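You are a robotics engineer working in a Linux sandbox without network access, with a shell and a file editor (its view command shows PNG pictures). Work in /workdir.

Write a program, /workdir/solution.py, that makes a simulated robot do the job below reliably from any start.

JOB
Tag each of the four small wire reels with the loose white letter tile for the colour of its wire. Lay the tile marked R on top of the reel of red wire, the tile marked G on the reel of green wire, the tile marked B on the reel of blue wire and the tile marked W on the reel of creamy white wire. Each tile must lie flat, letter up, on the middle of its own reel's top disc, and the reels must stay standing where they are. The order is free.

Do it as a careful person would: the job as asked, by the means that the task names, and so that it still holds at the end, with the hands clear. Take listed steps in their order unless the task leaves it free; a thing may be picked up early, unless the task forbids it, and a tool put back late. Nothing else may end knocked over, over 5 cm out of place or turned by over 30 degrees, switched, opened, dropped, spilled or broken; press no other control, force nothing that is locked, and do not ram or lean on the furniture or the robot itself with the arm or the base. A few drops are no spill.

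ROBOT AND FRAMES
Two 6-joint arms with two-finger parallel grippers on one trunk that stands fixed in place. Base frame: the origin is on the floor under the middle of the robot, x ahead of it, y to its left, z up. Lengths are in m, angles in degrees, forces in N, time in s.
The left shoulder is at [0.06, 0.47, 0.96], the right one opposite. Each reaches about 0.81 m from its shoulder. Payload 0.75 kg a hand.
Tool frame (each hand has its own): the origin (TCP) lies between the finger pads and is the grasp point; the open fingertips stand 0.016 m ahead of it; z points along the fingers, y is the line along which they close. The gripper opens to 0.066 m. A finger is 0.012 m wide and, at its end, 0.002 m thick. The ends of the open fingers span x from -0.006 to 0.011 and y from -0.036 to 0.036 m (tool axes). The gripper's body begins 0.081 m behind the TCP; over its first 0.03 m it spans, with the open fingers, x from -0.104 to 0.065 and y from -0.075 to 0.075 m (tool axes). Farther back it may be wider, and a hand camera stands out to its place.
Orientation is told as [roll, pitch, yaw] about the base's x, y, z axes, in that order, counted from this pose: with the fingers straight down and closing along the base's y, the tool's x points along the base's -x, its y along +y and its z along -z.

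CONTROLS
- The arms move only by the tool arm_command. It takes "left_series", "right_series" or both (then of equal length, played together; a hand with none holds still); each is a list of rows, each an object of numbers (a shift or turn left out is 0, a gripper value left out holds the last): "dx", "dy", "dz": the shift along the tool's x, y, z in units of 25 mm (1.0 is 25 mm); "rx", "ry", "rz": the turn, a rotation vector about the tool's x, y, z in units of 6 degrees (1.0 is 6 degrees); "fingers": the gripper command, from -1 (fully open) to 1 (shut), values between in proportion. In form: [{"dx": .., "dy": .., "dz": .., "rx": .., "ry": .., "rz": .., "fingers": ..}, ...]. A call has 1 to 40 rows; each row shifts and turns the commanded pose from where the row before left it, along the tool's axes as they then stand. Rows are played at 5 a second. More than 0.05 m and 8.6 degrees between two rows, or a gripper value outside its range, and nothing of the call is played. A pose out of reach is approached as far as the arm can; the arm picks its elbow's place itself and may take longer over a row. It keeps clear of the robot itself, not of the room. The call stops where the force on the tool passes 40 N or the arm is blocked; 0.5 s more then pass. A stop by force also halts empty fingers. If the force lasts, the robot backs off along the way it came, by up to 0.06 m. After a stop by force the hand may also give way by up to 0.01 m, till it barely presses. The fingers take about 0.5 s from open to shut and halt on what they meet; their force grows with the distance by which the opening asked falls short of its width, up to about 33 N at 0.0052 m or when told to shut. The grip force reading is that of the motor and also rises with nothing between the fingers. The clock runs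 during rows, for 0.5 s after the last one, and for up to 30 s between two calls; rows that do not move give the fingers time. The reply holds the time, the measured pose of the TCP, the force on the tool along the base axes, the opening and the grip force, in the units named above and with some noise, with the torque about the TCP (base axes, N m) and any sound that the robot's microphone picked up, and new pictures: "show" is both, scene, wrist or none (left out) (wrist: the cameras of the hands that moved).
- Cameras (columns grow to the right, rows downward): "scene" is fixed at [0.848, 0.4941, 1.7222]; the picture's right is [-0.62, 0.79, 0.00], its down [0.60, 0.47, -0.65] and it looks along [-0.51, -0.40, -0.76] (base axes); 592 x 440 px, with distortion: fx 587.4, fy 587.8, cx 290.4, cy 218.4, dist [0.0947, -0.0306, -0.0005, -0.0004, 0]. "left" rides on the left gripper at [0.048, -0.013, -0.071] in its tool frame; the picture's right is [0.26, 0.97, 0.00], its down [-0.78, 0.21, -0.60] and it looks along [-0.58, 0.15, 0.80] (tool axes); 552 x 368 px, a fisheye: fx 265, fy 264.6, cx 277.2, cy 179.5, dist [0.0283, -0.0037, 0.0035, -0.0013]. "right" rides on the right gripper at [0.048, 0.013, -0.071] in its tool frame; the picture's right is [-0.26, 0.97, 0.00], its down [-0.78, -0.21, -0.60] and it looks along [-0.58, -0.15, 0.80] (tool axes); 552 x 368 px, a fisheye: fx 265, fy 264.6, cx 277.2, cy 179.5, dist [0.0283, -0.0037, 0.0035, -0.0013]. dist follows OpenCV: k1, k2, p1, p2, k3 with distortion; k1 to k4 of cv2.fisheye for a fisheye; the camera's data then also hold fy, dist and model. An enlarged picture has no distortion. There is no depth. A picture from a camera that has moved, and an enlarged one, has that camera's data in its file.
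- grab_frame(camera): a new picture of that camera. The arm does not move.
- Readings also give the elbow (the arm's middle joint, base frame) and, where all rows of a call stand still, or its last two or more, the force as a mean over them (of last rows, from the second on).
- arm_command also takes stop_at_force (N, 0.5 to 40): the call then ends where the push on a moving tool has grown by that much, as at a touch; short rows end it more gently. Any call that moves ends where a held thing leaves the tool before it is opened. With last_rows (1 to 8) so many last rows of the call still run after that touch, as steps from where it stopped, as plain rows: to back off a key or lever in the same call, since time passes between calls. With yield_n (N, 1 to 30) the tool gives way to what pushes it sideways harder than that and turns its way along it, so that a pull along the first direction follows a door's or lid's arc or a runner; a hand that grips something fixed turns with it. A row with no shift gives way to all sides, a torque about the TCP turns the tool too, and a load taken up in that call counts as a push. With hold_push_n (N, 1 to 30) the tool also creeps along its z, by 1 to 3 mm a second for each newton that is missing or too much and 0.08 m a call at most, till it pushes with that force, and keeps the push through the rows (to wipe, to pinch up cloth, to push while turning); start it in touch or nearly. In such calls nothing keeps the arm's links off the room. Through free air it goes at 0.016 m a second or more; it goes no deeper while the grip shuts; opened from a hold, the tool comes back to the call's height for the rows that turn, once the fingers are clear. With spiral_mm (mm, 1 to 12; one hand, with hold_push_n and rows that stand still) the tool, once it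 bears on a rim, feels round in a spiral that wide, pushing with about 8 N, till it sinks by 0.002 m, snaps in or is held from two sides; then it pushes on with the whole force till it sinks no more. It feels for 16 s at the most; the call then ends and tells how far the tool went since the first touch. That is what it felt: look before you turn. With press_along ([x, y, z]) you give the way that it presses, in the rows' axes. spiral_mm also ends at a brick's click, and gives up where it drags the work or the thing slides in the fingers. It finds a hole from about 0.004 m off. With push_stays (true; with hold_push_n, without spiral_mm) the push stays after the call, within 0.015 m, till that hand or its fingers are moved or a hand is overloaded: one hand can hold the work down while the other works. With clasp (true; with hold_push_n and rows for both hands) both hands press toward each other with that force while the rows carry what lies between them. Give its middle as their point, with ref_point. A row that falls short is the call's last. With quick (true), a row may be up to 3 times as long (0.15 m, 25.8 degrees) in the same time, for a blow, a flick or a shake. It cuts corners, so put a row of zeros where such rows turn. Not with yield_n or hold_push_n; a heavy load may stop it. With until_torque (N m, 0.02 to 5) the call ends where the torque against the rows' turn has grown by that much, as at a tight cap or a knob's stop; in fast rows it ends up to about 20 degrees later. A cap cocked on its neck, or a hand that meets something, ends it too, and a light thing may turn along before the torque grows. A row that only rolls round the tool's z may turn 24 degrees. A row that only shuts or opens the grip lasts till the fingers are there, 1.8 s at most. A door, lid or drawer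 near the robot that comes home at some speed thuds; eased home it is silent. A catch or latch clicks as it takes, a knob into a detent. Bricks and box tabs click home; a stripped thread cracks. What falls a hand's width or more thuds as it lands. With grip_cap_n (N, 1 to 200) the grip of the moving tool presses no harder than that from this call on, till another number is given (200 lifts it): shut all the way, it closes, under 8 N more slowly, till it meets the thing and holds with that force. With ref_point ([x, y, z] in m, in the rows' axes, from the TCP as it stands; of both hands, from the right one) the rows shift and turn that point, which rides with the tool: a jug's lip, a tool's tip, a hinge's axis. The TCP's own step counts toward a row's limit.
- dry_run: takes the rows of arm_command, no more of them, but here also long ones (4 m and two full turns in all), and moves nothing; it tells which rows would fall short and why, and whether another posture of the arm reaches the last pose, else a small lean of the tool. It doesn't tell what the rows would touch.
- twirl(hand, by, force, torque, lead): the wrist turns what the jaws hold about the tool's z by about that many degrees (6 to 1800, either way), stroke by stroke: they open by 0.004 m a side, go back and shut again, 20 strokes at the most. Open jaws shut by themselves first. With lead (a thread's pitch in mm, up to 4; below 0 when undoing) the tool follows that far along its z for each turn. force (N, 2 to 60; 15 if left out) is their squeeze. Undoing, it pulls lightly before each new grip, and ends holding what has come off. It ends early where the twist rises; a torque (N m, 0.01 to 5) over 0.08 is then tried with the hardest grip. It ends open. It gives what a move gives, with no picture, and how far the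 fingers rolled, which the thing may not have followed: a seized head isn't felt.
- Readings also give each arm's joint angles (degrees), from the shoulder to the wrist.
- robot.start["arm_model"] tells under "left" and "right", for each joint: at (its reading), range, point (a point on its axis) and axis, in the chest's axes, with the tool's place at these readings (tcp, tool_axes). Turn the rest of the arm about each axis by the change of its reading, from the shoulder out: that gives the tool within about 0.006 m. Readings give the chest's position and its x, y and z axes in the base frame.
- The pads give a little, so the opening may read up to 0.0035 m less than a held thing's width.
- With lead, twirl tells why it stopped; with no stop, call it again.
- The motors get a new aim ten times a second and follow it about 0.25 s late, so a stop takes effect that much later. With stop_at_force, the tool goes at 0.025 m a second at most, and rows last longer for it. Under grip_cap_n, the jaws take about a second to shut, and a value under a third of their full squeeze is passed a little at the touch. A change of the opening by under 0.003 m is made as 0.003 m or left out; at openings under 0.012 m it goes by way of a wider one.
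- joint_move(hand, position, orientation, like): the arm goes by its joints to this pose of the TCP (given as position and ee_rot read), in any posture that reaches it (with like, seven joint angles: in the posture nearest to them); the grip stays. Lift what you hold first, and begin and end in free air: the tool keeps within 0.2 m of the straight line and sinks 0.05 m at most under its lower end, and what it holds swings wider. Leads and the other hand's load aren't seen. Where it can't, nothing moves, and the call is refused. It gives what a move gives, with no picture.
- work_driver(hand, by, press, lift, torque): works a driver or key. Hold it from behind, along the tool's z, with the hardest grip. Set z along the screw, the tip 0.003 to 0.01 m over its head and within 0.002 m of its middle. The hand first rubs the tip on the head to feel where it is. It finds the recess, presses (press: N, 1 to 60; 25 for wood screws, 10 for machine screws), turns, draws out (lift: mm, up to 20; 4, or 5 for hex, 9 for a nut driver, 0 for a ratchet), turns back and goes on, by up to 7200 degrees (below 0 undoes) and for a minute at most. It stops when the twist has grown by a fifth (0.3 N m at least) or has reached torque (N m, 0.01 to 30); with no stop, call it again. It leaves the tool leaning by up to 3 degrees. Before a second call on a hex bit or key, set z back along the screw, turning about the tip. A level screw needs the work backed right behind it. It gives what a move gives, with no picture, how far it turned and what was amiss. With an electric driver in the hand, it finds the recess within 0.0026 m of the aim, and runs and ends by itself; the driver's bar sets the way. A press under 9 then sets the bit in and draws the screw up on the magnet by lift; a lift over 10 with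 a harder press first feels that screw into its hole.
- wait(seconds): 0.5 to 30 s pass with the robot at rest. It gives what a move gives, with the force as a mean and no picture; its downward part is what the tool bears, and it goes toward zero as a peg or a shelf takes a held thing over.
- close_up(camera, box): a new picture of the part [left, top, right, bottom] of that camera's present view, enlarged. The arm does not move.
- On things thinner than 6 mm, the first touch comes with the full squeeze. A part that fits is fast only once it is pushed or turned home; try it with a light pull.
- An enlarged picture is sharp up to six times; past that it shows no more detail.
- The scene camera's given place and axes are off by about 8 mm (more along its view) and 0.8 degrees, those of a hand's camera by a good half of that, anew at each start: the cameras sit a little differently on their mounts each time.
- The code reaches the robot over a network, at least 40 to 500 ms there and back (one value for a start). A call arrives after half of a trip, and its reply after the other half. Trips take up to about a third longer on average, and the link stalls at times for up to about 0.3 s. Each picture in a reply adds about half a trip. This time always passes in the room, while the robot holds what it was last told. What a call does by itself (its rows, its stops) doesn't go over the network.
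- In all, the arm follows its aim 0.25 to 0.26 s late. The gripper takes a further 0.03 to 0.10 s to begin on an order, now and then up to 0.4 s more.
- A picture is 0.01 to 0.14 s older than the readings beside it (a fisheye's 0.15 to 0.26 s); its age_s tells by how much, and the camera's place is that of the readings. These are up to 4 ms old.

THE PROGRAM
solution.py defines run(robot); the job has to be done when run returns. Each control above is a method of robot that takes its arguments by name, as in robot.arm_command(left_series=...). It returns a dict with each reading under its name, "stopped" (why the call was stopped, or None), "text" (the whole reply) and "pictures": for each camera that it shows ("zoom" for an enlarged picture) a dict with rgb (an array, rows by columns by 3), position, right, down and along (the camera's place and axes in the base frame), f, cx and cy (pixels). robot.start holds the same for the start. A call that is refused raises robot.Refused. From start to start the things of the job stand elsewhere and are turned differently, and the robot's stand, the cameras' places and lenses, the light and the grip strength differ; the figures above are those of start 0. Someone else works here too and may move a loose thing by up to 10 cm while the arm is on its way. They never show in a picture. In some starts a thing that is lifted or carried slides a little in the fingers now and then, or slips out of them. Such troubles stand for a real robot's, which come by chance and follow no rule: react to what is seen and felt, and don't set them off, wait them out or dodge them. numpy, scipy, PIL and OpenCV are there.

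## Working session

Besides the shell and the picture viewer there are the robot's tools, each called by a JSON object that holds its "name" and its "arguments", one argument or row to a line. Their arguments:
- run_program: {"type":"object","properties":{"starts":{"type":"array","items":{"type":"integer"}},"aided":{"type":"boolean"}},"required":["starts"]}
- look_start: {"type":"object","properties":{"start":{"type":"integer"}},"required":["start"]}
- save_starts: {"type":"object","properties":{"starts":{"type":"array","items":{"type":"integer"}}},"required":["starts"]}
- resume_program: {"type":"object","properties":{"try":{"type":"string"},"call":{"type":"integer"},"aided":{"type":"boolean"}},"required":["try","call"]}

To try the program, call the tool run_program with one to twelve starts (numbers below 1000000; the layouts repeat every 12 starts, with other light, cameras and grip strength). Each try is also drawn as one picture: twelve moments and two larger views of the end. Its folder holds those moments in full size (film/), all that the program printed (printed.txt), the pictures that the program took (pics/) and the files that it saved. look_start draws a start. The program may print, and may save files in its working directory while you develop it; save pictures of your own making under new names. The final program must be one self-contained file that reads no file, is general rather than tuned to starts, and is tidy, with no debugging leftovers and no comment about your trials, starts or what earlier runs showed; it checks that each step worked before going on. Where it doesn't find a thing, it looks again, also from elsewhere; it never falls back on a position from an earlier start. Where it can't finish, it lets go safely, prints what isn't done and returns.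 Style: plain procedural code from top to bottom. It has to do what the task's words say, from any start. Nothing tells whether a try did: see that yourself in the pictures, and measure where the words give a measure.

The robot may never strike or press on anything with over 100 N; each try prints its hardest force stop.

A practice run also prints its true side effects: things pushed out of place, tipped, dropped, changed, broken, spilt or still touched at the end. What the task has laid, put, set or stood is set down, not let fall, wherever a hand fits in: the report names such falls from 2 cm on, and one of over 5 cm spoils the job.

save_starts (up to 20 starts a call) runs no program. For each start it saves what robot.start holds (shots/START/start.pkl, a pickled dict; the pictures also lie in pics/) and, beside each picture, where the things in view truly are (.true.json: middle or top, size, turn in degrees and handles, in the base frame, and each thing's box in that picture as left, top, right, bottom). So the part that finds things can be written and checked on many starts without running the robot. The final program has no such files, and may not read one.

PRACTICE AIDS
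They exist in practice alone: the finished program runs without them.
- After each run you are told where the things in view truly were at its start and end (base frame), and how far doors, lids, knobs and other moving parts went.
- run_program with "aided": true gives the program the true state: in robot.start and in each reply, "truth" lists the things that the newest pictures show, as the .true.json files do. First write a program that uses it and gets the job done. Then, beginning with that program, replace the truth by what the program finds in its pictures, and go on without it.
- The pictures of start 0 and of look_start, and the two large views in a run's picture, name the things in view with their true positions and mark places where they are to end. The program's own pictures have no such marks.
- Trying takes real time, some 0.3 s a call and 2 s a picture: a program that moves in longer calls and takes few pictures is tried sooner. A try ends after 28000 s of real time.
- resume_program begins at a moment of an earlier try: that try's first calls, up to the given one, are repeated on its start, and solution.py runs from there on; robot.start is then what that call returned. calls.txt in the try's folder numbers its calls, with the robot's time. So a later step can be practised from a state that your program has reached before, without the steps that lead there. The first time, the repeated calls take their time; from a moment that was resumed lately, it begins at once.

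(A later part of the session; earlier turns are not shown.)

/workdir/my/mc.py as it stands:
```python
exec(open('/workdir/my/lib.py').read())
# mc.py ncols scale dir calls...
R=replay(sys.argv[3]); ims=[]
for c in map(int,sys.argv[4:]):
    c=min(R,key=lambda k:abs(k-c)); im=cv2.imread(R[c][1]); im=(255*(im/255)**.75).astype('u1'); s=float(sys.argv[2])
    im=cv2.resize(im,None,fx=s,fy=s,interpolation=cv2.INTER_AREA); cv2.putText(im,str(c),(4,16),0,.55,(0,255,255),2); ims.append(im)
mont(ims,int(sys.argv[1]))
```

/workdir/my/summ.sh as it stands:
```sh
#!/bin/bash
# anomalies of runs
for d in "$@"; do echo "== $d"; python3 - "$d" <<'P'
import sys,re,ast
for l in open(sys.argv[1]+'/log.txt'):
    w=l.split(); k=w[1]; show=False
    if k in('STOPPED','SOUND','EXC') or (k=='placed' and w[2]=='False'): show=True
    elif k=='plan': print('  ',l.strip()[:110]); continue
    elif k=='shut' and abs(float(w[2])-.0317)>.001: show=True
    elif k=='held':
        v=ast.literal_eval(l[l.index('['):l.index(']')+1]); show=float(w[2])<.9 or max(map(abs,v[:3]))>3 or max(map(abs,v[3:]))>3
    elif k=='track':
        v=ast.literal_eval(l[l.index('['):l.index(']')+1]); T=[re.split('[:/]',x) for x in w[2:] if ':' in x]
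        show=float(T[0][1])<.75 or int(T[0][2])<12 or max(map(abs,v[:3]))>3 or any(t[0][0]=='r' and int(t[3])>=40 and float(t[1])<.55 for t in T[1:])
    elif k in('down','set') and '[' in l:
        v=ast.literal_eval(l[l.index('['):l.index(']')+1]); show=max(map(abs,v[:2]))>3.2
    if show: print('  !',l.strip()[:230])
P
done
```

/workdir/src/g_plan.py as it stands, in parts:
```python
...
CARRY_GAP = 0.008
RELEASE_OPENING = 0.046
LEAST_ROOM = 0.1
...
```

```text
truly, at the end (base frame, m): letter tile middle [0.361, -0.174, 0.764], turned -90.0 degrees; wire reel middle [0.359, -0.174, 0.741], turned 50.0 degrees; letter tile middle [0.369, -0.011, 0.764], turned -91.0 degrees; wire reel middle [0.368, -0.01, 0.741], turned -83.0 degrees; letter tile middle [0.381, 0.173, 0.764], turned -93.0 degrees; wire reel middle [0.378, 0.175, 0.741], turned -178.0 degrees; letter tile middle [0.377, 0.362, 0.764], turned 85.0 degrees; wire reel middle [0.378, 0.361, 0.741], turned -162.0 degrees; letter tile middle [0.381, -0.354, 0.897], turned -90.0 degrees; letter tile middle [0.381, -0.387, 0.897], turned -90.0 degrees; letter tile middle [0.381, -0.32, 0.897], turned -90.0 degrees; letter tile middle [0.381, -0.354, 0.828], turned -90.0 degrees; letter tile middle [0.381, -0.32, 0.828], turned -90.0 degrees; light box middle [0.395, -0.383, 0.829], turned -90.0 degrees; letter tile middle [0.381, -0.354, 0.758], turned -90.0 degrees; star tile middle [0.381, -0.387, 0.758], turned -90.0 degrees
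truly, parts that move: piano great d key turns from 0 (shut) to 3 (open) degrees: -0 at the start, -0 to -0 on the way, -0 at the end; piano great c key turns from 0 (shut) to 3 (open) degrees: -0 at the start, -0 to -0 on the way, -0 at the end; piano great e key turns from 0 (shut) to 3 (open) degrees: -0 at the start, -0 to -0 on the way, -0 at the end; piano contra b key turns from 0 (shut) to 3 (open) degrees: -0 at the start, -0 to -0 on the way, -0 at the end; piano great f key turns from 0 (shut) to 3 (open) degrees: -0 at the start, -0 to -0 on the way, -0 at the end; piano contra a key turns from 0 (shut) to 3 (open) degrees: -0 at the start, -0 to -0 on the way, -0 at the end; piano great c sharp key turns from 0 (shut) to 3 (open) degrees: -0 at the start, -0 to -0 on the way, -0 at the end; piano great d sharp key turns from 0 (shut) to 3 (open) degrees: -0 at the start, -0 to -0 on the way, -0 at the end
All four reels are tagged.

start 170: the program ran to its end; ended at 359 s after 169 calls; force stops 0; side effects: none; picture: runs/027_start170/film.png
truly, at the start (base frame, m): letter tile middle [0.43, -0.12, 0.721], turned -90.0 degrees; wire reel middle [0.483, -0.205, 0.741], turned 175.0 degrees; letter tile middle [0.425, 0.01, 0.721], turned -90.0 degrees; wire reel middle [0.447, -0.05, 0.741], turned -67.0 degrees; letter tile middle [0.425, 0.065, 0.721], turned -90.0 degrees; wire reel middle [0.46, 0.12, 0.741], turned -90.0 degrees; letter tile middle [0.446, 0.194, 0.721], turned 38.0 degrees; wire reel middle [0.429, 0.293, 0.741], turned -69.0 degrees; letter tile middle [0.482, -0.303, 0.897], turned -90.0 degrees; piano middle e key middle [0.597, -0.128, 0.819], turned to -0.0 degrees (shut 0.0, open 3.0); piano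 middle f key middle [0.596, -0.147, 0.819], turned to -0.0 degrees (shut 0.0, open 3.0); piano middle d key middle [0.599, -0.102, 0.819], turned to -0.0 degrees (shut 0.0, open 3.0); piano middle c key middle [0.597, -0.077, 0.819], turned to -0.0 degrees (shut 0.0, open 3.0); letter tile middle [0.482, -0.303, 0.828], turned -90.0 degrees; piano small b key middle [0.596, -0.058, 0.819], turned to -0.0 degrees (shut 0.0, open 3.0); piano middle g key middle [0.597, -0.172, 0.819], turned to -0.0 degrees (shut 0.0, open 3.0)
truly, at the end (base frame, m): letter tile middle [0.482, -0.206, 0.764], turned -105.0 degrees; wire reel middle [0.483, -0.205, 0.741], turned 175.0 degrees; letter tile middle [0.448, -0.051, 0.764], turned -91.0 degrees; wire reel middle [0.447, -0.05, 0.741], turned -67.0 degrees; letter tile middle [0.462, 0.12, 0.764], turned -89.0 degrees; wire reel middle [0.46, 0.12, 0.741], turned -90.0 degrees; letter tile middle [0.428, 0.293, 0.764], turned 52.0 degrees; wire reel middle [0.429, 0.293, 0.741], turned -69.0 degrees; letter tile middle [0.482, -0.37, 0.897], turned -90.0 degrees; letter tile middle [0.482, -0.336, 0.897], turned -90.0 degrees; letter tile middle [0.482, -0.403, 0.897], turned -90.0 degrees; letter tile middle [0.482, -0.303, 0.897], turned -90.0 degrees; letter tile middle [0.482, -0.437, 0.897], turned -90.0 degrees; letter tile middle [0.482, -0.37, 0.828], turned -90.0 degrees; letter tile middle [0.482, -0.336, 0.828], turned -90.0 degrees; letter tile middle [0.482, -0.403, 0.828], turned -90.0 degrees
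truly, parts that move: piano middle e key turns from 0 (shut) to 3 (open) degrees: -0 at the start, -0 to -0 on the way, -0 at the end; piano middle f key turns from 0 (shut) to 3 (open) degrees: -0 at the start, -0 to -0 on the way, -0 at the end; piano middle d key turns from 0 (shut) to 3 (open) degrees: -0 at the start, -0 to -0 on the way, -0 at the end; piano middle c key turns from 0 (shut) to 3 (open) degrees: -0 at the start, -0 to -0 on the way, -0 at the end; piano small b key turns from 0 (shut) to 3 (open) degrees: -0 at the start, -0 to -0 on the way, -0 at the end; piano middle g key turns from 0 (shut) to 3 (open) degrees: -0 at the start, -0 to -0 on the way, -0 at the end; piano contra b key turns from 0 (shut) to 3 (open) degrees: -0 at the start, -0 to -0 on the way, -0 at the end; piano small a key turns from 0 (shut) to 3 (open) degrees: -0 at the start, -0 to -0 on the way, -0 at the end
All four reels are tagged.

start 171: the program ran to its end; ended at 584 s after 252 calls; force stops 0; side effects: none; picture: runs/027_start171/film.png
truly, at the start (base frame, m): letter tile middle [0.426, -0.135, 0.721], turned -99.0 degrees; wire reel middle [0.4, -0.216, 0.741], turned -152.0 degrees; letter tile middle [0.36, -0.009, 0.721], turned 2.0 degrees; wire reel middle [0.433, -0.054, 0.741], turned 105.0 degrees; letter tile middle [0.375, 0.065, 0.721], turned -90.0 degrees; wire reel middle [0.383, 0.128, 0.741], turned 90.0 degrees; letter tile middle [0.397, 0.2, 0.721], turned -49.0 degrees; wire reel middle [0.385, 0.306, 0.741], turned -27.0 degrees; letter tile middle [0.431, -0.303, 0.897], turned -90.0 degrees; piano middle f key middle [0.546, -0.147, 0.819], turned to -0.0 degrees (shut 0.0, open 3.0); piano middle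 e key middle [0.547, -0.128, 0.819], turned to -0.0 degrees (shut 0.0, open 3.0); piano middle g key middle [0.547, -0.172, 0.819], turned to -0.0 degrees (shut 0.0, open 3.0); piano middle d key middle [0.549, -0.103, 0.819], turned to -0.0 degrees (shut 0.0, open 3.0); letter tile middle [0.431, -0.303, 0.828], turned -90.0 degrees; piano middle a key middle [0.547, -0.198, 0.819], turned to -0.0 degrees (shut 0.0, open 3.0); piano middle c key middle [0.547, -0.077, 0.819], turned to -0.0 degrees (shut 0.0, open 3.0)
truly, at the end (base frame, m): letter tile middle [0.402, -0.216, 0.764], turned -84.0 degrees; wire reel middle [0.4, -0.216, 0.741], turned -152.0 degrees; letter tile middle [0.434, -0.055, 0.764], turned 77.0 degrees; wire reel middle [0.433, -0.054, 0.741], turned 105.0 degrees; letter tile middle [0.384, 0.128, 0.764], turned -90.0 degrees; wire reel middle [0.383, 0.128, 0.741], turned 90.0 degrees; letter tile middle [0.384, 0.307, 0.764], turned -65.0 degrees; wire reel middle [0.385, 0.306, 0.741], turned -27.0 degrees; letter tile middle [0.431, -0.37, 0.897], turned -90.0 degrees; letter tile middle [0.431, -0.337, 0.897], turned -90.0 degrees; letter tile middle [0.431, -0.404, 0.897], turned -90.0 degrees; letter tile middle [0.431, -0.303, 0.897], turned -90.0 degrees; letter tile middle [0.431, -0.437, 0.897], turned -90.0 degrees; letter tile middle [0.431, -0.37, 0.828], turned -90.0 degrees; letter tile middle [0.431, -0.337, 0.828], turned -90.0 degrees; letter tile middle [0.431, -0.404, 0.828], turned -90.0 degrees
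truly, parts that move: piano middle f key turns from 0 (shut) to 3 (open) degrees: -0 at the start, -0 to -0 on the way, -0 at the end; piano middle e key turns from 0 (shut) to 3 (open) degrees: -0 at the start, -0 to -0 on the way, -0 at the end; piano middle g key turns from 0 (shut) to 3 (open) degrees: -0 at the start, -0 to -0 on the way, -0 at the end; piano middle d key turns from 0 (shut) to 3 (open) degrees: -0 at the start, -0 to -0 on the way, -0 at the end; piano middle a key turns from 0 (shut) to 3 (open) degrees: -0 at the start, -0 to -0 on the way, -0 at the end; piano middle c key turns from 0 (shut) to 3 (open) degrees: -0 at the start, -0 to -0 on the way, -0 at the end; piano great b key turns from 0 (shut) to 3 (open) degrees: -0 at the start, -0 to -0 on the way, -0 at the end; piano small a key turns from 0 (shut) to 3 (open) degrees: -0 at the start, -0 to -0 on the way, -0 at the end
All four reels are tagged.

start 172: the program ran to its end; ended at 396 s after 196 calls; force stops 0; side effects: none; picture: runs/027_start172/film.png
truly, at the start (base frame, m): letter tile middle [0.33, -0.12, 0.721], turned -90.0 degrees; wire reel middle [0.371, -0.188, 0.741], turned -165.0 degrees; letter tile middle [0.325, 0.01, 0.721], turned -90.0 degrees; wire reel middle [0.347, -0.047, 0.741], turned 74.0 degrees; letter tile middle [0.325, 0.065, 0.721], turned -90.0 degrees; wire reel middle [0.319, 0.123, 0.741], turned 88.0 degrees; letter tile middle [0.338, 0.221, 0.721], turned -114.0 degrees; wire reel middle [0.335, 0.303, 0.741], turned 92.0 degrees; piano great e key middle [0.497, 0.201, 0.819], turned to -0.0 degrees (shut 0.0, open 3.0); piano great d key middle [0.499, 0.227, 0.819], turned to -0.0 degrees (shut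 0.0, open 3.0); piano great f key middle [0.496, 0.182, 0.819], turned to -0.0 degrees (shut 0.0, open 3.0); piano great c key middle [0.497, 0.253, 0.819], turned to -0.0 degrees (shut 0.0, open 3.0); piano great g key middle [0.497, 0.157, 0.819], turned to -0.0 degrees (shut 0.0, open 3.0); piano contra b key middle [0.496, 0.271, 0.819], turned to -0.0 degrees (shut 0.0, open 3.0); piano great d sharp key middle [0.533, 0.213, 0.827], turned to -0.0 degrees (shut 0.0, open 3.0); piano great c sharp key middle [0.533, 0.241, 0.827], turned to -0.0 degrees (shut 0.0, open 3.0)
truly, at the end (base frame, m): letter tile middle [0.371, -0.188, 0.764], turned -90.0 degrees; wire reel middle [0.371, -0.188, 0.741], turned -165.0 degrees; letter tile middle [0.375, -0.059, 0.764], turned -90.0 degrees; wire reel middle [0.375, -0.058, 0.741], turned 73.0 degrees; letter tile middle [0.319, 0.123, 0.764], turned -90.0 degrees; wire reel middle [0.319, 0.123, 0.741], turned 88.0 degrees; letter tile middle [0.335, 0.302, 0.764], turned -99.0 degrees; wire reel middle [0.335, 0.303, 0.741], turned 92.0 degrees; letter tile middle [0.381, -0.37, 0.897], turned -90.0 degrees; letter tile middle [0.381, -0.337, 0.897], turned -90.0 degrees; letter tile middle [0.381, -0.404, 0.897], turned -90.0 degrees; letter tile middle [0.381, -0.303, 0.897], turned -90.0 degrees; letter tile middle [0.381, -0.437, 0.897], turned -90.0 degrees; letter tile middle [0.381, -0.37, 0.828], turned -90.0 degrees; letter tile middle [0.381, -0.337, 0.828], turned -90.0 degrees; letter tile middle [0.381, -0.404, 0.828], turned -90.0 degrees
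truly, parts that move: piano great e key turns from 0 (shut) to 3 (open) degrees: -0 at the start, -0 to -0 on the way, -0 at the end; piano great d key turns from 0 (shut) to 3 (open) degrees: -0 at the start, -0 to -0 on the way, -0 at the end; piano great f key turns from 0 (shut) to 3 (open) degrees: -0 at the start, -0 to -0 on the way, -0 at the end; piano great c key turns from 0 (shut) to 3 (open) degrees: -0 at the start, -0 to -0 on the way, -0 at the end; piano great g key turns from 0 (shut) to 3 (open) degrees: -0 at the start, -0 to -0 on the way, -0 at the end; piano contra b key turns from 0 (shut) to 3 (open) degrees: -0 at the start, -0 to -0 on the way, -0 at the end; piano great d sharp key turns from 0 (shut) to 3 (open) degrees: -0 at the start, -0 to -0 on the way, -0 at the end; piano great c sharp key turns from 0 (shut) to 3 (open) degrees: -0 at the start, -0 to -0 on the way, -0 at the end
All four reels are tagged.

start 173: the program ran to its end; ended at 329 s after 166 calls; force stops 0; side effects: none; picture: runs/027_start173/film.png
truly, at the start (base frame, m): letter tile middle [0.38, -0.07, 0.721], turned -90.0 degrees; wire reel middle [0.391, -0.161, 0.741], turned 29.0 degrees; letter tile middle [0.375, 0.06, 0.721], turned -90.0 degrees; wire reel middle [0.426, 0.004, 0.741], turned 70.0 degrees; letter tile middle [0.375, 0.115, 0.721], turned -90.0 degrees; wire reel middle [0.432, 0.174, 0.741], turned 11.0 degrees; letter tile middle [0.373, 0.264, 0.721], turned -119.0 degrees; wire reel middle [0.433, 0.354, 0.741], turned 100.0 degrees; letter tile middle [0.431, -0.253, 0.897], turned -90.0 degrees; piano contra a key middle [0.547, 0.347, 0.819], turned to -0.0 degrees (shut 0.0, open 3.0); piano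 contra b key middle [0.546, 0.321, 0.819], turned to -0.0 degrees (shut 0.0, open 3.0); piano contra g key middle [0.547, 0.372, 0.819], turned to -0.0 degrees (shut 0.0, open 3.0); piano great c key middle [0.547, 0.303, 0.819], turned to -0.0 degrees (shut 0.0, open 3.0); piano middle f key middle [0.546, -0.097, 0.819], turned to -0.0 degrees (shut 0.0, open 3.0); letter tile middle [0.431, -0.253, 0.828], turned -90.0 degrees; piano middle g key middle [0.547, -0.122, 0.819], turned to -0.0 degrees (shut 0.0, open 3.0)
truly, at the end (base frame, m): letter tile middle [0.392, -0.162, 0.764], turned -90.0 degrees; wire reel middle [0.391, -0.161, 0.741], turned 29.0 degrees; letter tile middle [0.426, 0.003, 0.764], turned -105.0 degrees; wire reel middle [0.426, 0.004, 0.741], turned 70.0 degrees; letter tile middle [0.433, 0.175, 0.764], turned -90.0 degrees; wire reel middle [0.432, 0.174, 0.741], turned 11.0 degrees; letter tile middle [0.434, 0.354, 0.764], turned -88.0 degrees; wire reel middle [0.433, 0.354, 0.741], turned 100.0 degrees; letter tile middle [0.431, -0.354, 0.897], turned -90.0 degrees; letter tile middle [0.431, -0.387, 0.897], turned -90.0 degrees; letter tile middle [0.431, -0.32, 0.897], turned -90.0 degrees; letter tile middle [0.431, -0.287, 0.897], turned -90.0 degrees; letter tile middle [0.431, -0.354, 0.828], turned -90.0 degrees; light box power switch middle [0.449, -0.493, 0.943], turned to 7.0 degrees (shut -7.0, open 7.0); letter tile middle [0.431, -0.32, 0.828], turned -90.0 degrees; letter tile middle [0.431, -0.287, 0.828], turned -90.0 degrees
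truly, parts that move: piano contra a key turns from 0 (shut) to 3 (open) degrees: -0 at the start, -0 to -0 on the way, -0 at the end; piano contra b key turns from 0 (shut) to 3 (open) degrees: -0 at the start, -0 to -0 on the way, -0 at the end; piano contra g key turns from 0 (shut) to 3 (open) degrees: -0 at the start, -0 to -0 on the way, -0 at the end; piano great c key turns from 0 (shut) to 3 (open) degrees: -0 at the start, -0 to -0 on the way, -0 at the end; piano middle f key turns from 0 (shut) to 3 (open) degrees: -0 at the start, -0 to -0 on the way, -0 at the end; piano middle g key turns from 0 (shut) to 3 (open) degrees: -0 at the start, -0 to -0 on the way, -0 at the end; piano middle e key turns from 0 (shut) to 3 (open) degrees: -0 at the start, -0 to -0 on the way, -0 at the end; piano middle a key turns from 0 (shut) to 3 (open) degrees: -0 at the start, -0 to -0 on the way, -0 at the end
All four reels are tagged.

start 174: the program ran to its end; ended at 373 s after 196 calls; force stops 0; side effects: none; picture: runs/027_start174/film.png
truly, at the start (base frame, m): letter tile middle [0.33, -0.07, 0.721], turned -90.0 degrees; wire reel middle [0.346, -0.162, 0.741], turned -39.0 degrees; letter tile middle [0.325, 0.061, 0.721], turned -89.0 degrees; wire reel middle [0.346, 0.01, 0.741], turned 74.0 degrees; letter tile middle [0.325, 0.115, 0.721], turned -90.0 degrees; wire reel middle [0.374, 0.172, 0.741], turned 93.0 degrees; letter tile middle [0.345, 0.262, 0.721], turned 100.0 degrees; wire reel middle [0.363, 0.367, 0.741], turned 85.0 degrees; piano contra a key middle [0.497, 0.347, 0.819], turned to -0.0 degrees (shut 0.0, open 3.0); piano contra b key middle [0.496, 0.321, 0.819], turned to -0.0 degrees (shut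 0.0, open 3.0); piano contra g key middle [0.497, 0.372, 0.819], turned to -0.0 degrees (shut 0.0, open 3.0); piano great c key middle [0.497, 0.303, 0.819], turned to -0.0 degrees (shut 0.0, open 3.0); piano contra f key middle [0.496, 0.397, 0.819], turned to -0.0 degrees (shut 0.0, open 3.0); piano great d key middle [0.499, 0.277, 0.819], turned to -0.0 degrees (shut 0.0, open 3.0); piano contra e key middle [0.497, 0.416, 0.819], turned to -0.0 degrees (shut 0.0, open 3.0); piano contra a sharp key middle [0.533, 0.332, 0.827], turned to -0.0 degrees (shut 0.0, open 3.0)
truly, at the end (base frame, m): letter tile middle [0.347, -0.161, 0.764], turned -90.0 degrees; wire reel middle [0.346, -0.162, 0.741], turned -39.0 degrees; letter tile middle [0.346, 0.008, 0.764], turned -89.0 degrees; wire reel middle [0.346, 0.008, 0.741], turned 73.0 degrees; letter tile middle [0.375, 0.171, 0.764], turned -89.0 degrees; wire reel middle [0.374, 0.172, 0.741], turned 93.0 degrees; letter tile middle [0.364, 0.367, 0.764], turned 100.0 degrees; wire reel middle [0.363, 0.367, 0.741], turned 85.0 degrees; letter tile middle [0.381, -0.354, 0.897], turned -90.0 degrees; letter tile middle [0.381, -0.387, 0.897], turned -90.0 degrees; letter tile middle [0.381, -0.32, 0.897], turned -90.0 degrees; letter tile middle [0.381, -0.287, 0.897], turned -90.0 degrees; letter tile middle [0.381, -0.253, 0.897], turned -90.0 degrees; light box power switch middle [0.399, -0.493, 0.943], turned to 7.0 degrees (shut -7.0, open 7.0); letter tile middle [0.381, -0.354, 0.828], turned -90.0 degrees; letter tile middle [0.381, -0.32, 0.828], turned -90.0 degrees
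truly, parts that move: piano contra a key turns from 0 (shut) to 3 (open) degrees: -0 at the start, -0 to -0 on the way, -0 at the end; piano contra b key turns from 0 (shut) to 3 (open) degrees: -0 at the start, -0 to -0 on the way, -0 at the end; piano contra g key turns from 0 (shut) to 3 (open) degrees: -0 at the start, -0 to -0 on the way, -0 at the end; piano great c key turns from 0 (shut) to 3 (open) degrees: -0 at the start, -0 to -0 on the way, -0 at the end; piano contra f key turns from 0 (shut) to 3 (open) degrees: -0 at the start, -0 to -0 on the way, -0 at the end; piano great d key turns from 0 (shut) to 3 (open) degrees: -0 at the start, -0 to -0 on the way, -0 at the end; piano contra e key turns from 0 (shut) to 3 (open) degrees: -0 at the start, -0 to -0 on the way, -0 at the end; piano contra a sharp key turns from 0 (shut) to 3 (open) degrees: -0 at the start, -0 to -0 on the way, -0 at the end
All four reels are tagged.
```

```bash
cd /workdir; rm -rf my/src_027; cp -r src my/src_027; my/summ.sh runs/027_* | grep -v ' plan ' | cut -c1-130; grep -E "MAP|plan|placed|STOP" runs/027_start121/log.txt | cut -c1-200
```

```text
== runs/027_start121
  ! #72 STOPPED stopped in row 4 (left hand): the held thing left the tool; the commanded pose is now the measured one | clock: 16
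  ! #72 placed False 0.0134
  ! #126 STOPPED stopped in row 5 (left hand): the held thing left the tool; the commanded pose is now the measured one | clock: 2
  ! #126 placed False 0
  ! #149 STOPPED stopped in row 5 (left hand): the held thing left the tool; the commanded pose is now the measured one | clock: 2
  ! #149 placed False 0
  ! #178 held 1 0 0 [1.7, -2.2, -0.3, 3.4, 3.3, 0.0] 4.971
  ! #338 held 1 0 0 [-0.3, 0.0, -1.4, -0.2, 11.9, -0.6] 11.84
  ! #343 track rR:0.86/34/86 [3.1, 3.1, -0.6, -0.3, 0.2, 0.5]
== runs/027_start137
  ! #29 track tB:0.10/0/96 tG:1.00/18/58 rG:1.00/0/4 rB:0.74/8/50 [3.3, -0.1, -0.8, -0.4, 0.6, -0.2]
  ! #29 placed False 0.044
  ! #78 track tW:1.00/35/96 rB:0.49/2/43 rW:0.93/29/70 [-0.0, -0.2, 0.5, -0.0, 0.2, -0.0]
  ! #82 track tW:1.00/35/96 rB:0.49/3/47 rW:0.93/10/43 [-0.1, 0.2, 0.1, -0.1, 0.0, -0.1]
  ! #84 track tW:1.00/35/96 rB:0.49/3/47 rW:0.97/8/33 [0.0, -0.0, -0.1, -0.0, 0.1, -0.1]
  ! #86 track tW:1.00/35/96 rB:0.50/2/42 rW:0.96/7/26 [0.1, -0.2, -0.1, -0.3, -0.0, -0.0]
  ! #88 track tW:1.00/35/96 rB:0.41/2/44 rW:0.96/7/25 [-0.1, 0.2, -0.1, -0.1, -0.0, -0.0]
  ! #125 STOPPED stopped in row 5 (left hand): the held thing left the tool; the commanded pose is now the measured one | clock: 2
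  ! #125 placed False 0.0072
  ! #171 track tB:1.00/17/67 tG:1.00/18/43 rB:0.83/42/114 rG:0.53/2/43 [-0.2, -0.6, -0.5, 0.2, 0.1, 0.1]
== runs/027_start162
  ! #73 STOPPED stopped in row 2 (left hand): the held thing left the tool; the commanded pose is now the measured one | clock: 15
  ! #73 placed False 0.0062
  ! #91 down 0.01 [0.3, 3.3, 11.9, 0.3, -0.4, 0.2] [-7.3, -9.8, 5.5]
  ! #106 held 1 0 0 [-0.2, 0.0, -0.7, -0.0, 3.8, 0.0] 3.984
  ! #106 track rR:0.94/30/71 [2.7, -0.1, -3.1, 0.4, -0.2, -0.0]
== runs/027_start166
  ! #64 track tG:0.23/2/96 tB:0.00/0/0 rB:1.00/12/30 rG:1.00/12/38 [3.5, 0.4, 1.1, -0.2, -0.3, 0.3]
  ! #64 placed False 0.044
  ! #155 track tG:0.76/10/45 rG:0.95/3/19 [1.9, 0.2, 0.3, 0.1, -0.1, 0.1]
  ! #157 track tG:0.84/11/45 rG:1.00/4/19 [-1.6, -0.3, -0.4, -0.6, 0.2, -0.2]
  ! #159 track tG:0.78/9/36 rG:1.00/4/19 [0.2, 0.0, -0.1, -0.6, 0.1, 0.0]
== runs/027_start167
== runs/027_start168
  ! #176 STOPPED stopped in row 3 (right hand): the held thing left the tool; the commanded pose is now the measured one | clock: 
  ! #176 placed False 0.0192
== runs/027_start169
  ! #95 track tR:1.00/35/96 tG:0.00/0/0 rG:1.00/9/28 rR:0.02/0/59 [0.2, -0.5, 1.7, 0.6, -0.3, -0.1]
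  ! #95 placed False 0.044
== runs/027_start170
== runs/027_start171
== runs/027_start172
  ! #47 track rW:1.00/5/33 [-1.4, -1.4, -1.3, -0.1, 0.2, -0.1]
  ! #49 track rW:1.00/5/33 [-0.3, -0.0, 0.0, 0.1, -0.0, -0.0]
== runs/027_start173
  ! #102 track tW:1.00/35/96 tB:1.00/17/37 rW:0.94/8/34 rB:0.54/5/50 [-0.3, 0.0, -0.2, -0.0, -0.0, 0.1]
== runs/027_start174
#20 MAP tW(0.316,0.239,131) tB(0.305,0.149,-77) tR(0.331,-0.068,1) tG(0.324,0.062,1) rW(0.373,0.363) rB(0.375,0.177) rG(0.368,-0.007) rR(0.334,-0.158) edge 0.286 box -0.236
#22 plan G left 0.3394 (5.328 -0 12 0 [0.0, 24.0, 0.0, 0.0, 0.0, 0.0])
#48 MAP tG(0.324,0.089,1) tB(0.305,0.150,-77) tW(0.316,0.240,130) tR(0.331,-0.068,1) rW(0.373,0.363) rB(0.375,0.177) rR(0.334,-0.158) rG(0.338,-0.005) edge 0.286 box -0.236
#50 plan G left 0.2639 (0.2587 1.251 6 0.044 None)
#72 STOPPED stopped in row 4 (left hand): the held thing left the tool; the commanded pose is now the measured one | clock: 161.2 left_position: [0.3461, 0.014, 0.7895] left_ee_rot: [-1.7, -6.1, 1.4] 
#72 placed False 0.0134
#78 MAP tB(0.305,0.150,-77) tW(0.316,0.240,131) tG(0.344,0.017,1^) tR(0.331,-0.068,1) rW(0.373,0.363) rB(0.375,0.177) rG(0.338,-0.005) rR(0.334,-0.157) edge 0.286 box -0.236
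#80 plan G left 0.02833 (0.02836 1.369 6 0.044 None)
#102 placed True 0.0314
#108 MAP tB(0.305,0.150,-77) tW(0.316,0.240,131) tG(0.338,-0.002,1^) tR(0.331,-0.068,1) rW(0.373,0.363) rB(0.375,0.177) rR(0.334,-0.157) rG(0.338,-0.001) edge 0.286 box -0.236
#110 plan W left 1.053 (1.034 -49.54 6 0.044 None)
#126 STOPPED stopped in row 5 (left hand): the held thing left the tool; the commanded pose is now the measured one | clock: 257.9 left_position: [0.3298, 0.2453, 0.7603] left_ee_rot: [-0.3, -5.5, -48
#126 placed False 0
#132 MAP tB(0.305,0.150,-77) tG(0.338,-0.002,1^) tR(0.331,-0.068,1) tW(0.324,0.247,131) rR(0.334,-0.157) rG(0.338,-0.001) rB(0.375,0.178) rW(0.373,0.364) edge 0.286 box -0.236
#134 plan W left 2.145 (2.15 -49.28 6 0.044 None)
#149 STOPPED stopped in row 5 (left hand): the held thing left the tool; the commanded pose is now the measured one | clock: 298.5 left_position: [0.327, 0.2487, 0.7473] left_ee_rot: [0.2, -5.4, -48.3
#149 placed False 0
#157 MAP tB(0.305,0.150,-77) tG(0.338,-0.002,1^) tR(0.331,-0.068,1) tW(0.320,0.252,131) rR(0.334,-0.157) rG(0.338,-0.001) rW(0.373,0.363) rB(0.375,0.178) edge 0.286 box -0.236
#159 plan W left 3.042 (3.042 -48.58 -0 0.044 None)
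#187 placed True 0.0314
#192 MAP tB(0.305,0.150,-77) tG(0.338,-0.002,1^) tR(0.331,-0.068,1) tW(0.374,0.364,161^) rR(0.334,-0.157) rG(0.338,-0.001) rB(0.375,0.178) rW(0.373,0.363) edge 0.286 box -0.236
#195 plan R right 9.019 (9.043 -0 12 0 [-4.6, -11.1, 0.0, 0.0, 0.0, 0.0])
#221 MAP tB(0.305,0.150,-77) tG(0.338,-0.002,1^) tW(0.374,0.364,161^) tR(0.325,-0.086,-0) rB(0.375,0.178) rW(0.373,0.363) rR(0.334,-0.157) rG(0.338,-0.001) edge 0.286 box -0.236
#224 plan B left 10.6 (10.59 45 4 0 [19.1, -46.2, 0.0, 0.0, 0.0, 0.0])
#252 MAP tW(0.374,0.364,161^) tR(0.325,-0.086,-0) tB(0.322,0.104,-77) tG(0.338,-0.001,1^) rW(0.373,0.363) rR(0.334,-0.157) rG(0.338,-0.001) rB(0.376,0.178) edge 0.286 box -0.236
#254 plan B left 2.985 (3.012 -77.18 6 0.044 None)
#281 placed True 0.0314
#286 MAP tW(0.374,0.364,161^) tR(0.325,-0.086,-0) tG(0.338,-0.001,1^) tB(0.375,0.179,-1^) rW(0.373,0.363) rR(0.334,-0.157) rG(0.338,-0.001) rB(0.375,0.179) edge 0.286 box -0.236
#289 plan R right 11.78 (11.58 -0 12 0 [8.5, 8.5, 0.0, 0.0, 0.0, 0.0])
#314 MAP tW(0.374,0.364,161^) tB(0.375,0.179,-1^) tR(0.332,-0.075,-0) tG(0.338,-0.002,1^) rW(0.373,0.363) rB(0.375,0.179) rR(0.334,-0.157) rG(0.339,-0.001) edge 0.286 box -0.236
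#316 plan R right 9.327 (9.141 -0.209 18 0.037 None)
#346 placed True 0.0314
#351 MAP tW(0.374,0.364,161^) tB(0.375,0.179,-1^) tG(0.338,-0.002,1^) tR(0.334,-0.160,-74^) rW(0.373,0.363) rB(0.375,0.179) rR(0.334,-0.158) rG(0.338,-0.001) edge 0.286 box -0.236
#357 MAP tW(0.374,0.364,161^) tB(0.375,0.179,-1^) tG(0.338,-0.002,1^) tR(0.334,-0.160,-74^) rW(0.373,0.363) rB(0.375,0.179) rR(0.334,-0.158) rG(0.338,-0.001) edge 0.286 box -0.236
```

```bash
cd /workdir; awk '{n=substr($1,2)+0} (n>=316 && n<=352)' runs/027_start121/log.txt | cut -c1-200; python3 my/mc.py 3 0.7 runs/027_start121 330 338 343 345 351 355; echo;  awk '{n=substr($1,2)+0} (n>=168 && n<=190)' runs/025_start154/log.txt | cut -c1-200
```

```text
#316 look right rR:0.91/42 rG:0.92/47 tR:1.00/35 tG^:1.00/36 [3.2, -5.3, -4.1, -2.7, -0.0, 1.9] [0.5, 0.7, -0.6, -0.1, 2.0, -2.0]
#316 plan R right 9.327 (9.141 -0.209 18 0.037 None)
#319 track tR:1.00/35/96 tG:1.00/18/69 rR:0.89/38/93 rG:0.99/39/90 [0.2, -0.2, -0.2, 0.1, -0.0, -0.0]
#319 down 0.052 [1.7, 0.9, 52.1, 0.3, -0.4, -0.1] [-1.1, -4.3, 4.3]
#321 track tR:1.00/35/96 tG:1.00/18/49 rR:0.94/32/77 rG:0.99/35/78 [0.2, -0.1, 0.1, 0.1, -0.0, 0.0]
#321 down 0.035 [0.9, 0.3, 36.6, 0.2, -0.3, 0.1] [1.4, 1.7, 4.8]
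#323 track tR:1.00/35/96 tG:1.00/9/28 rR:0.96/20/56 rG:1.00/27/63 [0.2, 0.0, -0.1, 0.0, 0.0, -0.1]
#323 down 0.02 [-0.4, -1.5, 19.0, -0.3, 0.1, -0.1] [-4.9, -10.8, 6.2]
#325 track tR:1.00/35/96 tG:1.00/3/12 rR:0.98/17/50 rG:0.98/20/55 [-0.1, -0.0, 0.3, -0.1, -0.1, -0.0]
#325 down 0.01 [0.6, 3.0, 11.5, 0.3, 0.1, 0.4] [-3.1, -6.4, 6.0]
#327 track tR:1.00/35/96 tG:1.00/0/7 rR:0.97/10/29 rG:1.00/14/39 [0.9, 0.0, -0.4, 0.2, -0.3, 0.1]
#327 down 0.004 [0.2, -1.3, 3.3, 0.2, -0.4, -0.4] [1.2, 2.2, 4.8]
#329 track tR:1.00/35/96 tG:1.00/0/6 rR:0.93/9/29 rG:1.00/13/37 [-0.2, -0.1, 0.0, 0.1, -0.1, 0.1]
#329 down 0.003 [-0.7, -0.2, 2.9, -0.2, 0.2, 0.3] [-6.7, -12.4, 5.6]
#331 track tR:1.00/35/91 tG:0.00/0/2 rR:0.93/9/29 rG:1.00/12/34 [0.0, -0.2, -0.2, -0.0, 0.0, -0.0]
#331 down -0.0025 [0.1, 1.3, -0.4, 0.1, -0.4, -0.1] [-5.0, -9.2, 9.9]
#332 shut 0.0314
#332 shut 0.0314
#332 shut 0.0314
#338 held 1 0 0 [-0.3, 0.0, -1.4, -0.2, 11.9, -0.6] 11.84
#338 look right rR:0.90/45 rG:0.92/34 tG^:1.00/36 [2.6, -5.0, -3.8, -2.9, 0.3, 1.9] [0.5, 0.7, -0.7, -0.0, 2.2, -2.0]
#343 held 1 0 0 [0.1, 0.1, 0.0, 0.2, 0.2, 0.1] 0.434
#343 track rR:0.86/34/86 [3.1, 3.1, -0.6, -0.3, 0.2, 0.5]
#345 held 1 0 0 [-0.0, 0.1, 0.0, 0.1, -0.2, 0.0] 0.0773
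#345 track rR:0.89/35/84 [0.5, 0.6, 0.2, -0.3, 0.0, 0.1]
#345 set [0.2, 0.0, 7.4, -0.4, 0.0, -0.4] [-0.0045, 0.0001, 0.0047]
#346 set down [0.2, 0.3, 2.9, -0.1, -0.1, -0.1] [1.8, 2.6, 5.2]
#346 placed True 0.0314
#351 look right rR:0.81/42 tR^:1.00/35 [8.0, -0.5, -2.7, -2.7, 0.9, 2.6] [0.6, 0.6, 0.0, -0.3, 1.6, -1.8]
#351 MAP tW(0.374,0.364,161^) tB(0.375,0.179,-1^) tG(0.338,-0.002,1^) tR(0.334,-0.160,-74^) rW(0.373,0.363) rB(0.375,0.179) rR(0.334,-0.158) rG(0.338,-0.001) edge 0.286 box -0.236

#169 track tR:1.00/35/96 tG:0.00/0/0 rR:0.00/0/0 rG:0.74/6/27 [-0.1, -0.1, 0.1, -0.2, 0.1, -0.1]
#169 down -0.0025 [-0.2, 0.7, -0.5, -0.1, 0.1, 0.0] [-0.1, 1.6, 7.7]
#170 shut 0.0312
#170 shut 0.0312
#170 shut 0.0312
#174 held 1 15 0 [-0.8, -0.0, -4.2, -0.0, 14.1, -0.3] 14.05
#174 look right rG:1.00/30 tG^:1.00/16 rR:0.97/10 [2.3, -7.4, -3.5, 2.4, 2.0, -6.0] [-0.5, -0.1, 0.0, 3.1, 0.3, 3.6]
#181 held 1 0 0 [0.1, -0.1, 0.0, -0.3, 0.0, 0.0] 3.459
#181 track rR:0.90/36/89 [0.3, 3.2, 0.2, -0.2, 0.1, 0.4]
#183 held 1 0 0 [-0.1, 0.0, 0.0, 0.1, -0.1, 0.0] 3.527
#183 track rR:0.94/36/83 [0.1, -0.2, -0.2, 0.1, -0.1, -0.0]
#183 set [0.9, 0.8, 6.7, 0.1, 0.1, -0.0] [-0.0098, -0.0, 0.0111]
#184 set down [-0.4, -0.9, 3.3, 0.0, 0.1, -0.2] [1.1, 1.0, 5.4]
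#184 placed True 0.0312
#189 look right rR:0.68/36 tR^:1.00/35 [-0.1, -3.6, -8.0, 2.5, 0.9, -4.8] [-0.3, -0.2, 0.3, 3.1, 0.2, 3.7]
#189 MAP tB(0.415,0.122,1^) tW(0.376,0.316,173^) tG(0.396,-0.061,0^) tR(0.434,-0.220,134^) rB(0.412,0.121) rW(0.376,0.315) rG(0.395,-0.060) rR(0.434,-0.218) edge 0.338 box -0.276
```

View /workdir/my/v.png

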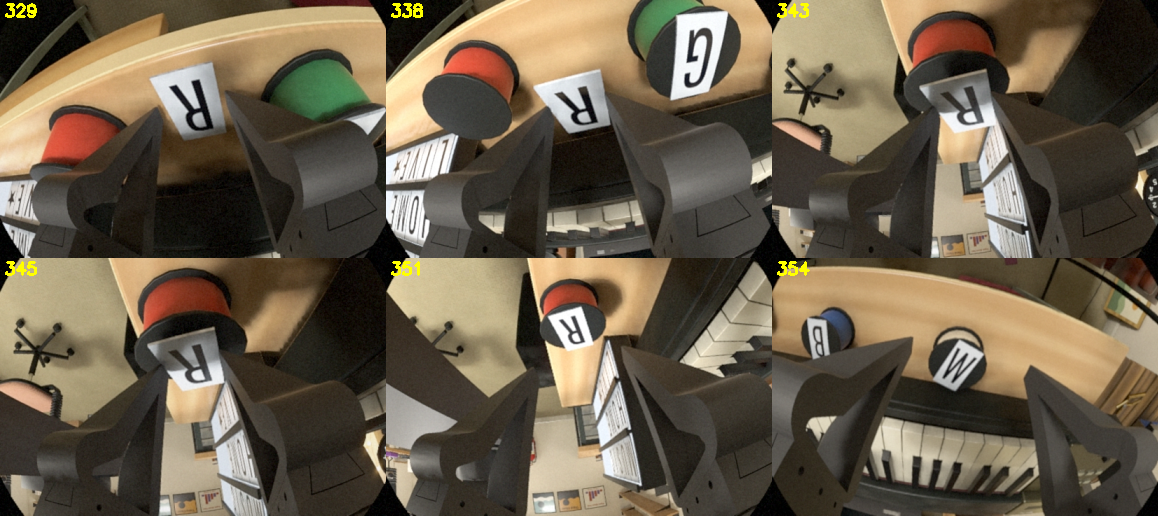

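```bash
cd /workdir; awk '{n=substr($1,2)+0} (n>=123 && n<=155)' runs/025_start161/log.txt | grep -v shut | cut -c1-190; echo; grep -E "MAP|plan" runs/025_start164/log.txt | sed -E 's/t[RBW]\??\([^)]*\) ?//g; s/r[RBW]\??\([^)]*\) ?//g' | cut -c1-150
```

```text
#123 look left tR:1.00/36 tG:1.00/35 rG:0.78/13 [1.6, 8.0, -3.1, -1.8, 2.7, 3.9] [-0.3, -0.4, 0.4, 3.7, 0.9, 1.7]
#123 plan G left 0.8144 (0.7988 -1.126 12 0.044 None)
#126 track tG:1.00/35/96 tB:0.00/0/0 rB:1.00/8/34 rG:0.89/20/62 [-0.4, 0.0, -0.1, 0.2, -0.3, -0.1]
#126 down 0.052 [-0.3, 0.2, 52.4, 0.4, -0.2, -0.3] [-8.8, 14.4, 3.5]
#128 track tG:1.00/35/96 tB:0.00/0/0 rB:1.00/6/23 rG:0.78/16/54 [-0.0, -0.0, -0.2, -0.1, -0.4, -0.1]
#128 down 0.035 [1.3, -0.9, 35.6, -0.3, -0.5, 0.1] [1.4, -2.8, 5.2]
#130 track tG:1.00/35/96 tB:0.00/0/0 rB:1.00/1/13 rG:0.74/12/46 [0.2, 0.1, 0.0, 0.0, 0.1, 0.0]
#130 down 0.02 [0.4, -0.9, 20.2, -0.4, -0.1, 0.1] [2.6, -5.2, 5.9]
#132 track tG:1.00/35/96 tB:0.00/0/0 rB:0.00/0/0 rG:0.60/1/30 [0.2, -0.1, -0.1, -0.2, 0.1, -0.0]
#132 down 0.01 [-1.6, 3.0, 7.3, 0.4, 0.6, 0.1] [-9.3, 11.2, 6.0]
#134 track tG:1.00/35/96 tB:0.00/0/0 rB:0.00/0/0 rG:0.62/1/34 [-0.2, 0.2, -0.0, -0.1, 0.1, -0.0]
#134 down 0.004 [2.4, -0.3, 4.6, -0.2, -0.2, -0.3] [-8.0, 14.5, 5.9]
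#136 track tG:1.00/35/96 tB:0.00/0/0 rB:0.00/0/0 rG:0.60/2/35 [-0.0, -0.1, 0.1, -0.0, 0.1, -0.1]
#136 down -0.0025 [0.8, -1.6, -0.2, -0.2, -0.2, 0.3] [-6.7, 13.5, 5.5]
#142 held 1 0 0 [-0.5, 0.0, 0.4, 0.0, -0.3, -0.0] 0.4074
#142 look left tR:0.88/18 rB:1.00/10 rG:1.00/12 [1.6, 7.9, -3.0, -2.0, 3.3, 3.9] [-0.3, -0.4, 0.4, 3.8, 0.9, 1.7]
#147 held 1 0 0 [-0.4, 0.0, 0.4, -0.1, 0.4, 0.0] 0.518
#147 track rG:0.99/31/69 tR:1.00/17/49 [-0.1, 1.3, 0.5, 0.0, -0.0, -0.0]
#149 held 1 0 0 [0.0, 0.0, -0.0, 0.0, -0.0, 0.0] 0.5144
#149 track rG:1.00/33/70 tR:1.00/17/48 [-0.0, 0.2, 0.2, 0.0, 0.0, -0.1]
#149 set [1.4, -0.2, 6.5, 0.1, 0.1, -0.0] [0.001, -0.0, 0.0]
#150 set down [-0.1, 0.9, 0.5, -0.0, 0.1, -0.0] [9.1, -12.6, 0.9]
#150 placed True 0.0313
#155 look left rB:0.83/43 rR:0.95/31 tB^:1.00/36 tG^:1.00/35 tR:1.00/17 rG:0.82/38 [0.9, 6.3, -2.7, -1.9, 3.6, 3.2] [-0.4, -0.4, 0.3, 3.8, 1.0, 1.6]
#155 MAP tB(0.440,0.172,-0^) tR(0.383,-0.071,-1) tW(0.441,0.351,1^) tG(0.429,0.001,-14^) rR(0.402,-0.191) rW(0.441,0.351) rB(0.438,0.171) rG(0.428,-0.003) edge 0.340 box -0.230

#20 MAP tG(0.378,0.008,1) rG(0.392,-0.043) edge 0.338 box -0.286
#22 plan B left 2.361 (2.361 0.1521 18 0.044 None)
#54 MAP tG(0.378,0.007,1) rG(0.392,-0.043) edge 0.338 box -0.286
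#56 plan W left 5.045 (5.117 -0 12 0 [0.0, 12.0, 0.0, 0.0, 0.0, 0.0])
#81 MAP tG(0.378,0.007,1) rG(0.392,-0.043) edge 0.338 box -0.286
#83 plan W left 2.496 (3.16 26.05 18 0.04 None)
#116 MAP tG(0.378,0.007,1) rG(0.392,-0.043) edge 0.338 box -0.286
#118 plan G left 7.972 (7.974 -45 20 0 [0.0, 36.0, 0.0, 0.0, 0.0, 0.0])
#145 MAP tG(0.379,0.045,5) rG(0.392,-0.043) edge 0.338 box -0.286
#147 plan G left 1.592 (1.592 4.584 12 0.044 None)
#179 MAP tG(0.392,-0.046,-25^) rG(0.392,-0.048) edge 0.338 box -0.286
#182 plan R right 8.399 (8.378 -0 12 0 [-33.3, -13.8, 0.0, 0.0, 0.0, 0.0])
#209 MAP tG(0.392,-0.046,-25^) rG(0.392,-0.048) edge 0.338 box -0.286
#211 plan R right 2.909 (2.797 76.35 -6 0.044 None)
#244 MAP tG(0.392,-0.046,-24^) rG(0.392,-0.048) edge 0.338 box -0.286
#250 MAP tG(0.392,-0.046,-24^) rG(0.392,-0.048) edge 0.338 box -0.286
```

```bash
cd /workdir; sed -i 's/^RELEASE_OPENING = 0.046/RELEASE_OPENING = 0.039/' src/g_plan.py; grep -n RELEASE_OPENING src/*.py; cat > my/final.sh <<'E'
#!/bin/bash
cd /workdir; cat src/[a-y]_*.py | grep -v '# DEBUG' > solution.py; python3 -m py_compile solution.py && echo final $(wc -l < solution.py) lines
E
chmod +x my/final.sh; my/final.sh; cat > my/lint.py <<'E'
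import ast,builtins,re,sys
src=open('/workdir/solution.py').read(); T=ast.parse(src)
glob_def=set()
for n in T.body:
    if isinstance(n,ast.FunctionDef): 
        if n.name in glob_def: print('redefined',n.name)
        glob_def.add(n.name)
    elif isinstance(n,(ast.Import,ast.ImportFrom)): glob_def|={a.asname or a.name for a in n.names}
    else: glob_def|={x.id for x in ast.walk(n) if isinstance(x,ast.Name) and isinstance(x.ctx,ast.Store)}
loads={x.id for x in ast.walk(T) if isinstance(x,ast.Name) and isinstance(x.ctx,ast.Load)}
print('unused globals',glob_def-loads)
for f in T.body:
    if not isinstance(f,ast.FunctionDef): continue
    st={x.id for x in ast.walk(f) if isinstance(x,ast.Name) and isinstance(x.ctx,ast.Store)}|{x.arg for x in ast.walk(f) if isinstance(x,ast.arg)}|{x.name for x in ast.walk(f) if isinstance(x,(ast.FunctionDef,ast.ExceptHandler)) and x is not f and x.name}
    ld={x.id for x in ast.walk(f) if isinstance(x,ast.Name) and isinstance(x.ctx,ast.Load)}
    if st-ld-{'_'}: print(f.name,'unused',st-ld-{'_'})
    if ld-st-glob_def-set(dir(builtins)): print(f.name,'undefined',ld-st-glob_def-set(dir(builtins)))
    if st&glob_def: print(f.name,'shadows',st&glob_def)
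print('long',[i+1 for i,l in enumerate(src.split('\n')) if len(l)>120])
print(re.findall(r'.*(?:note|DEBUG|truth|open\(|imwrite|pickle|print\().*',src))
keys={}
for x in ast.walk(T):
    if isinstance(x,ast.Subscript) and isinstance(x.slice,ast.Constant) and isinstance(x.slice.value,str) and isinstance(x.ctx,ast.Load): keys[x.slice.value]=1
made=set()
for x in ast.walk(T):
    if isinstance(x,ast.Dict): made|={k.value for k in x.keys if isinstance(k,ast.Constant) and isinstance(k.value,str)}
    if isinstance(x,ast.Subscript) and isinstance(x.slice,ast.Constant) and isinstance(x.slice.value,str) and isinstance(x.ctx,ast.Store): made.add(x.slice.value)
print('keys never read',made-set(keys))
E
python3 my/lint.py; sed -n 1,50p solution.py
```

```text
src/g_plan.py:5:RELEASE_OPENING = 0.039
src/g_plan.py:92:            cost += room_cost(room(scene, [goal], RELEASE_OPENING, [reel, *spared]))
src/h_act.py:297:    let_go(hand, RELEASE_OPENING if placed else plan["opening"])
src/h_act.py:357:        let_go(hand, RELEASE_OPENING)
final 1670 lines
unused globals {'linear_sum_assignment', 'run'}
reel_outline shadows {'top'}
tile_face shadows {'name'}
tile_patterns shadows {'name'}
read_letter shadows {'name'}
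wire_colour shadows {'name'}
find_things shadows {'half', 'name'}
measure_held shadows {'slide'}
is_seen shadows {'name'}
usual_colour shadows {'name'}
enter_on_map shadows {'name'}
plan_slide shadows {'slide'}
look_around shadows {'name'}
lay_on_reel shadows {'name'}
transfer shadows {'name'}
is_tagged shadows {'name'}
waiting shadows {'name'}
run shadows {'name'}
long []
['            print("The robot refused a move:", refusal)', '    print("Not on their reels: tiles " + ", ".join(missing) if missing else "All four reels are tagged.")']
keys never read {'left', 'white', 'B', 'G', 'W', 'fingers', 'R'}
"""Lay each letter tile on the reel that holds wire of its colour.

The hand cameras measure everything. Tiles and reels have known shapes, so fitting their
outlines tells both where they are and how the hand truly stands above the board. A tile is
pinched across its width with both fingertips on the board, carried low and set on its reel.
Lengths are in metres and angles in radians, unless a name says otherwise.
"""
import functools
import itertools

import cv2
import numpy as np
from scipy.ndimage import map_coordinates, median_filter
from scipy.optimize import linear_sum_assignment
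from scipy.spatial.transform import Rotation

DEG = np.pi / 180
UP = np.array([0.0, 0.0, 1.0])
FINGERS_DOWN = np.diag([-1.0, 1.0, -1.0])

# The things.
BOARD_Z, EDGE_HEIGHT = 0.72, 0.007
TILE_LENGTH, TILE_WIDTH, TILE_THICK = 0.062, 0.0319, 0.0012
REEL_RADIUS, REEL_HEIGHT, DISC_THICK, WIRE_RADIUS = 0.0343, 0.043, 0.003, 0.030
TOP_Z = BOARD_Z + REEL_HEIGHT

# The furniture, measured back from the board's front edge. The piano stands on feet, with a
# gap beneath it, and rises in steps: where each begins, and its height.
PIANO_FRONT, PIANO_GAP = 0.134, 0.022
PIANO_STEPS = [(PIANO_FRONT, 0.092), (0.148, 0.108), (0.198, 0.122)]
BOX_FRONT, BOX_HEIGHT = 0.091, 0.225

# The gripper. A hand's pose is that of the point midway between its fingertips' ends.
TIP_AHEAD, FULL_OPENING = 0.016, 0.066
TIP_HALF_WIDTH, TIP_THICK = 0.005, 0.0016
FLARE_NEAR, FLARE_FAR, FLARE_OUT, FLARE_IN = 0.198, 0.360, 0.439, 0.0985


# ------------------------------------------------------------------ geometry

def turn_by(vector):
    return Rotation.from_rotvec(vector).as_matrix()


def turn_between(first, second):
    """The rotation vector, in the outer frame, that turns first into second."""
    return Rotation.from_matrix(second @ first.T).as_rotvec()


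def heading(vector):
```

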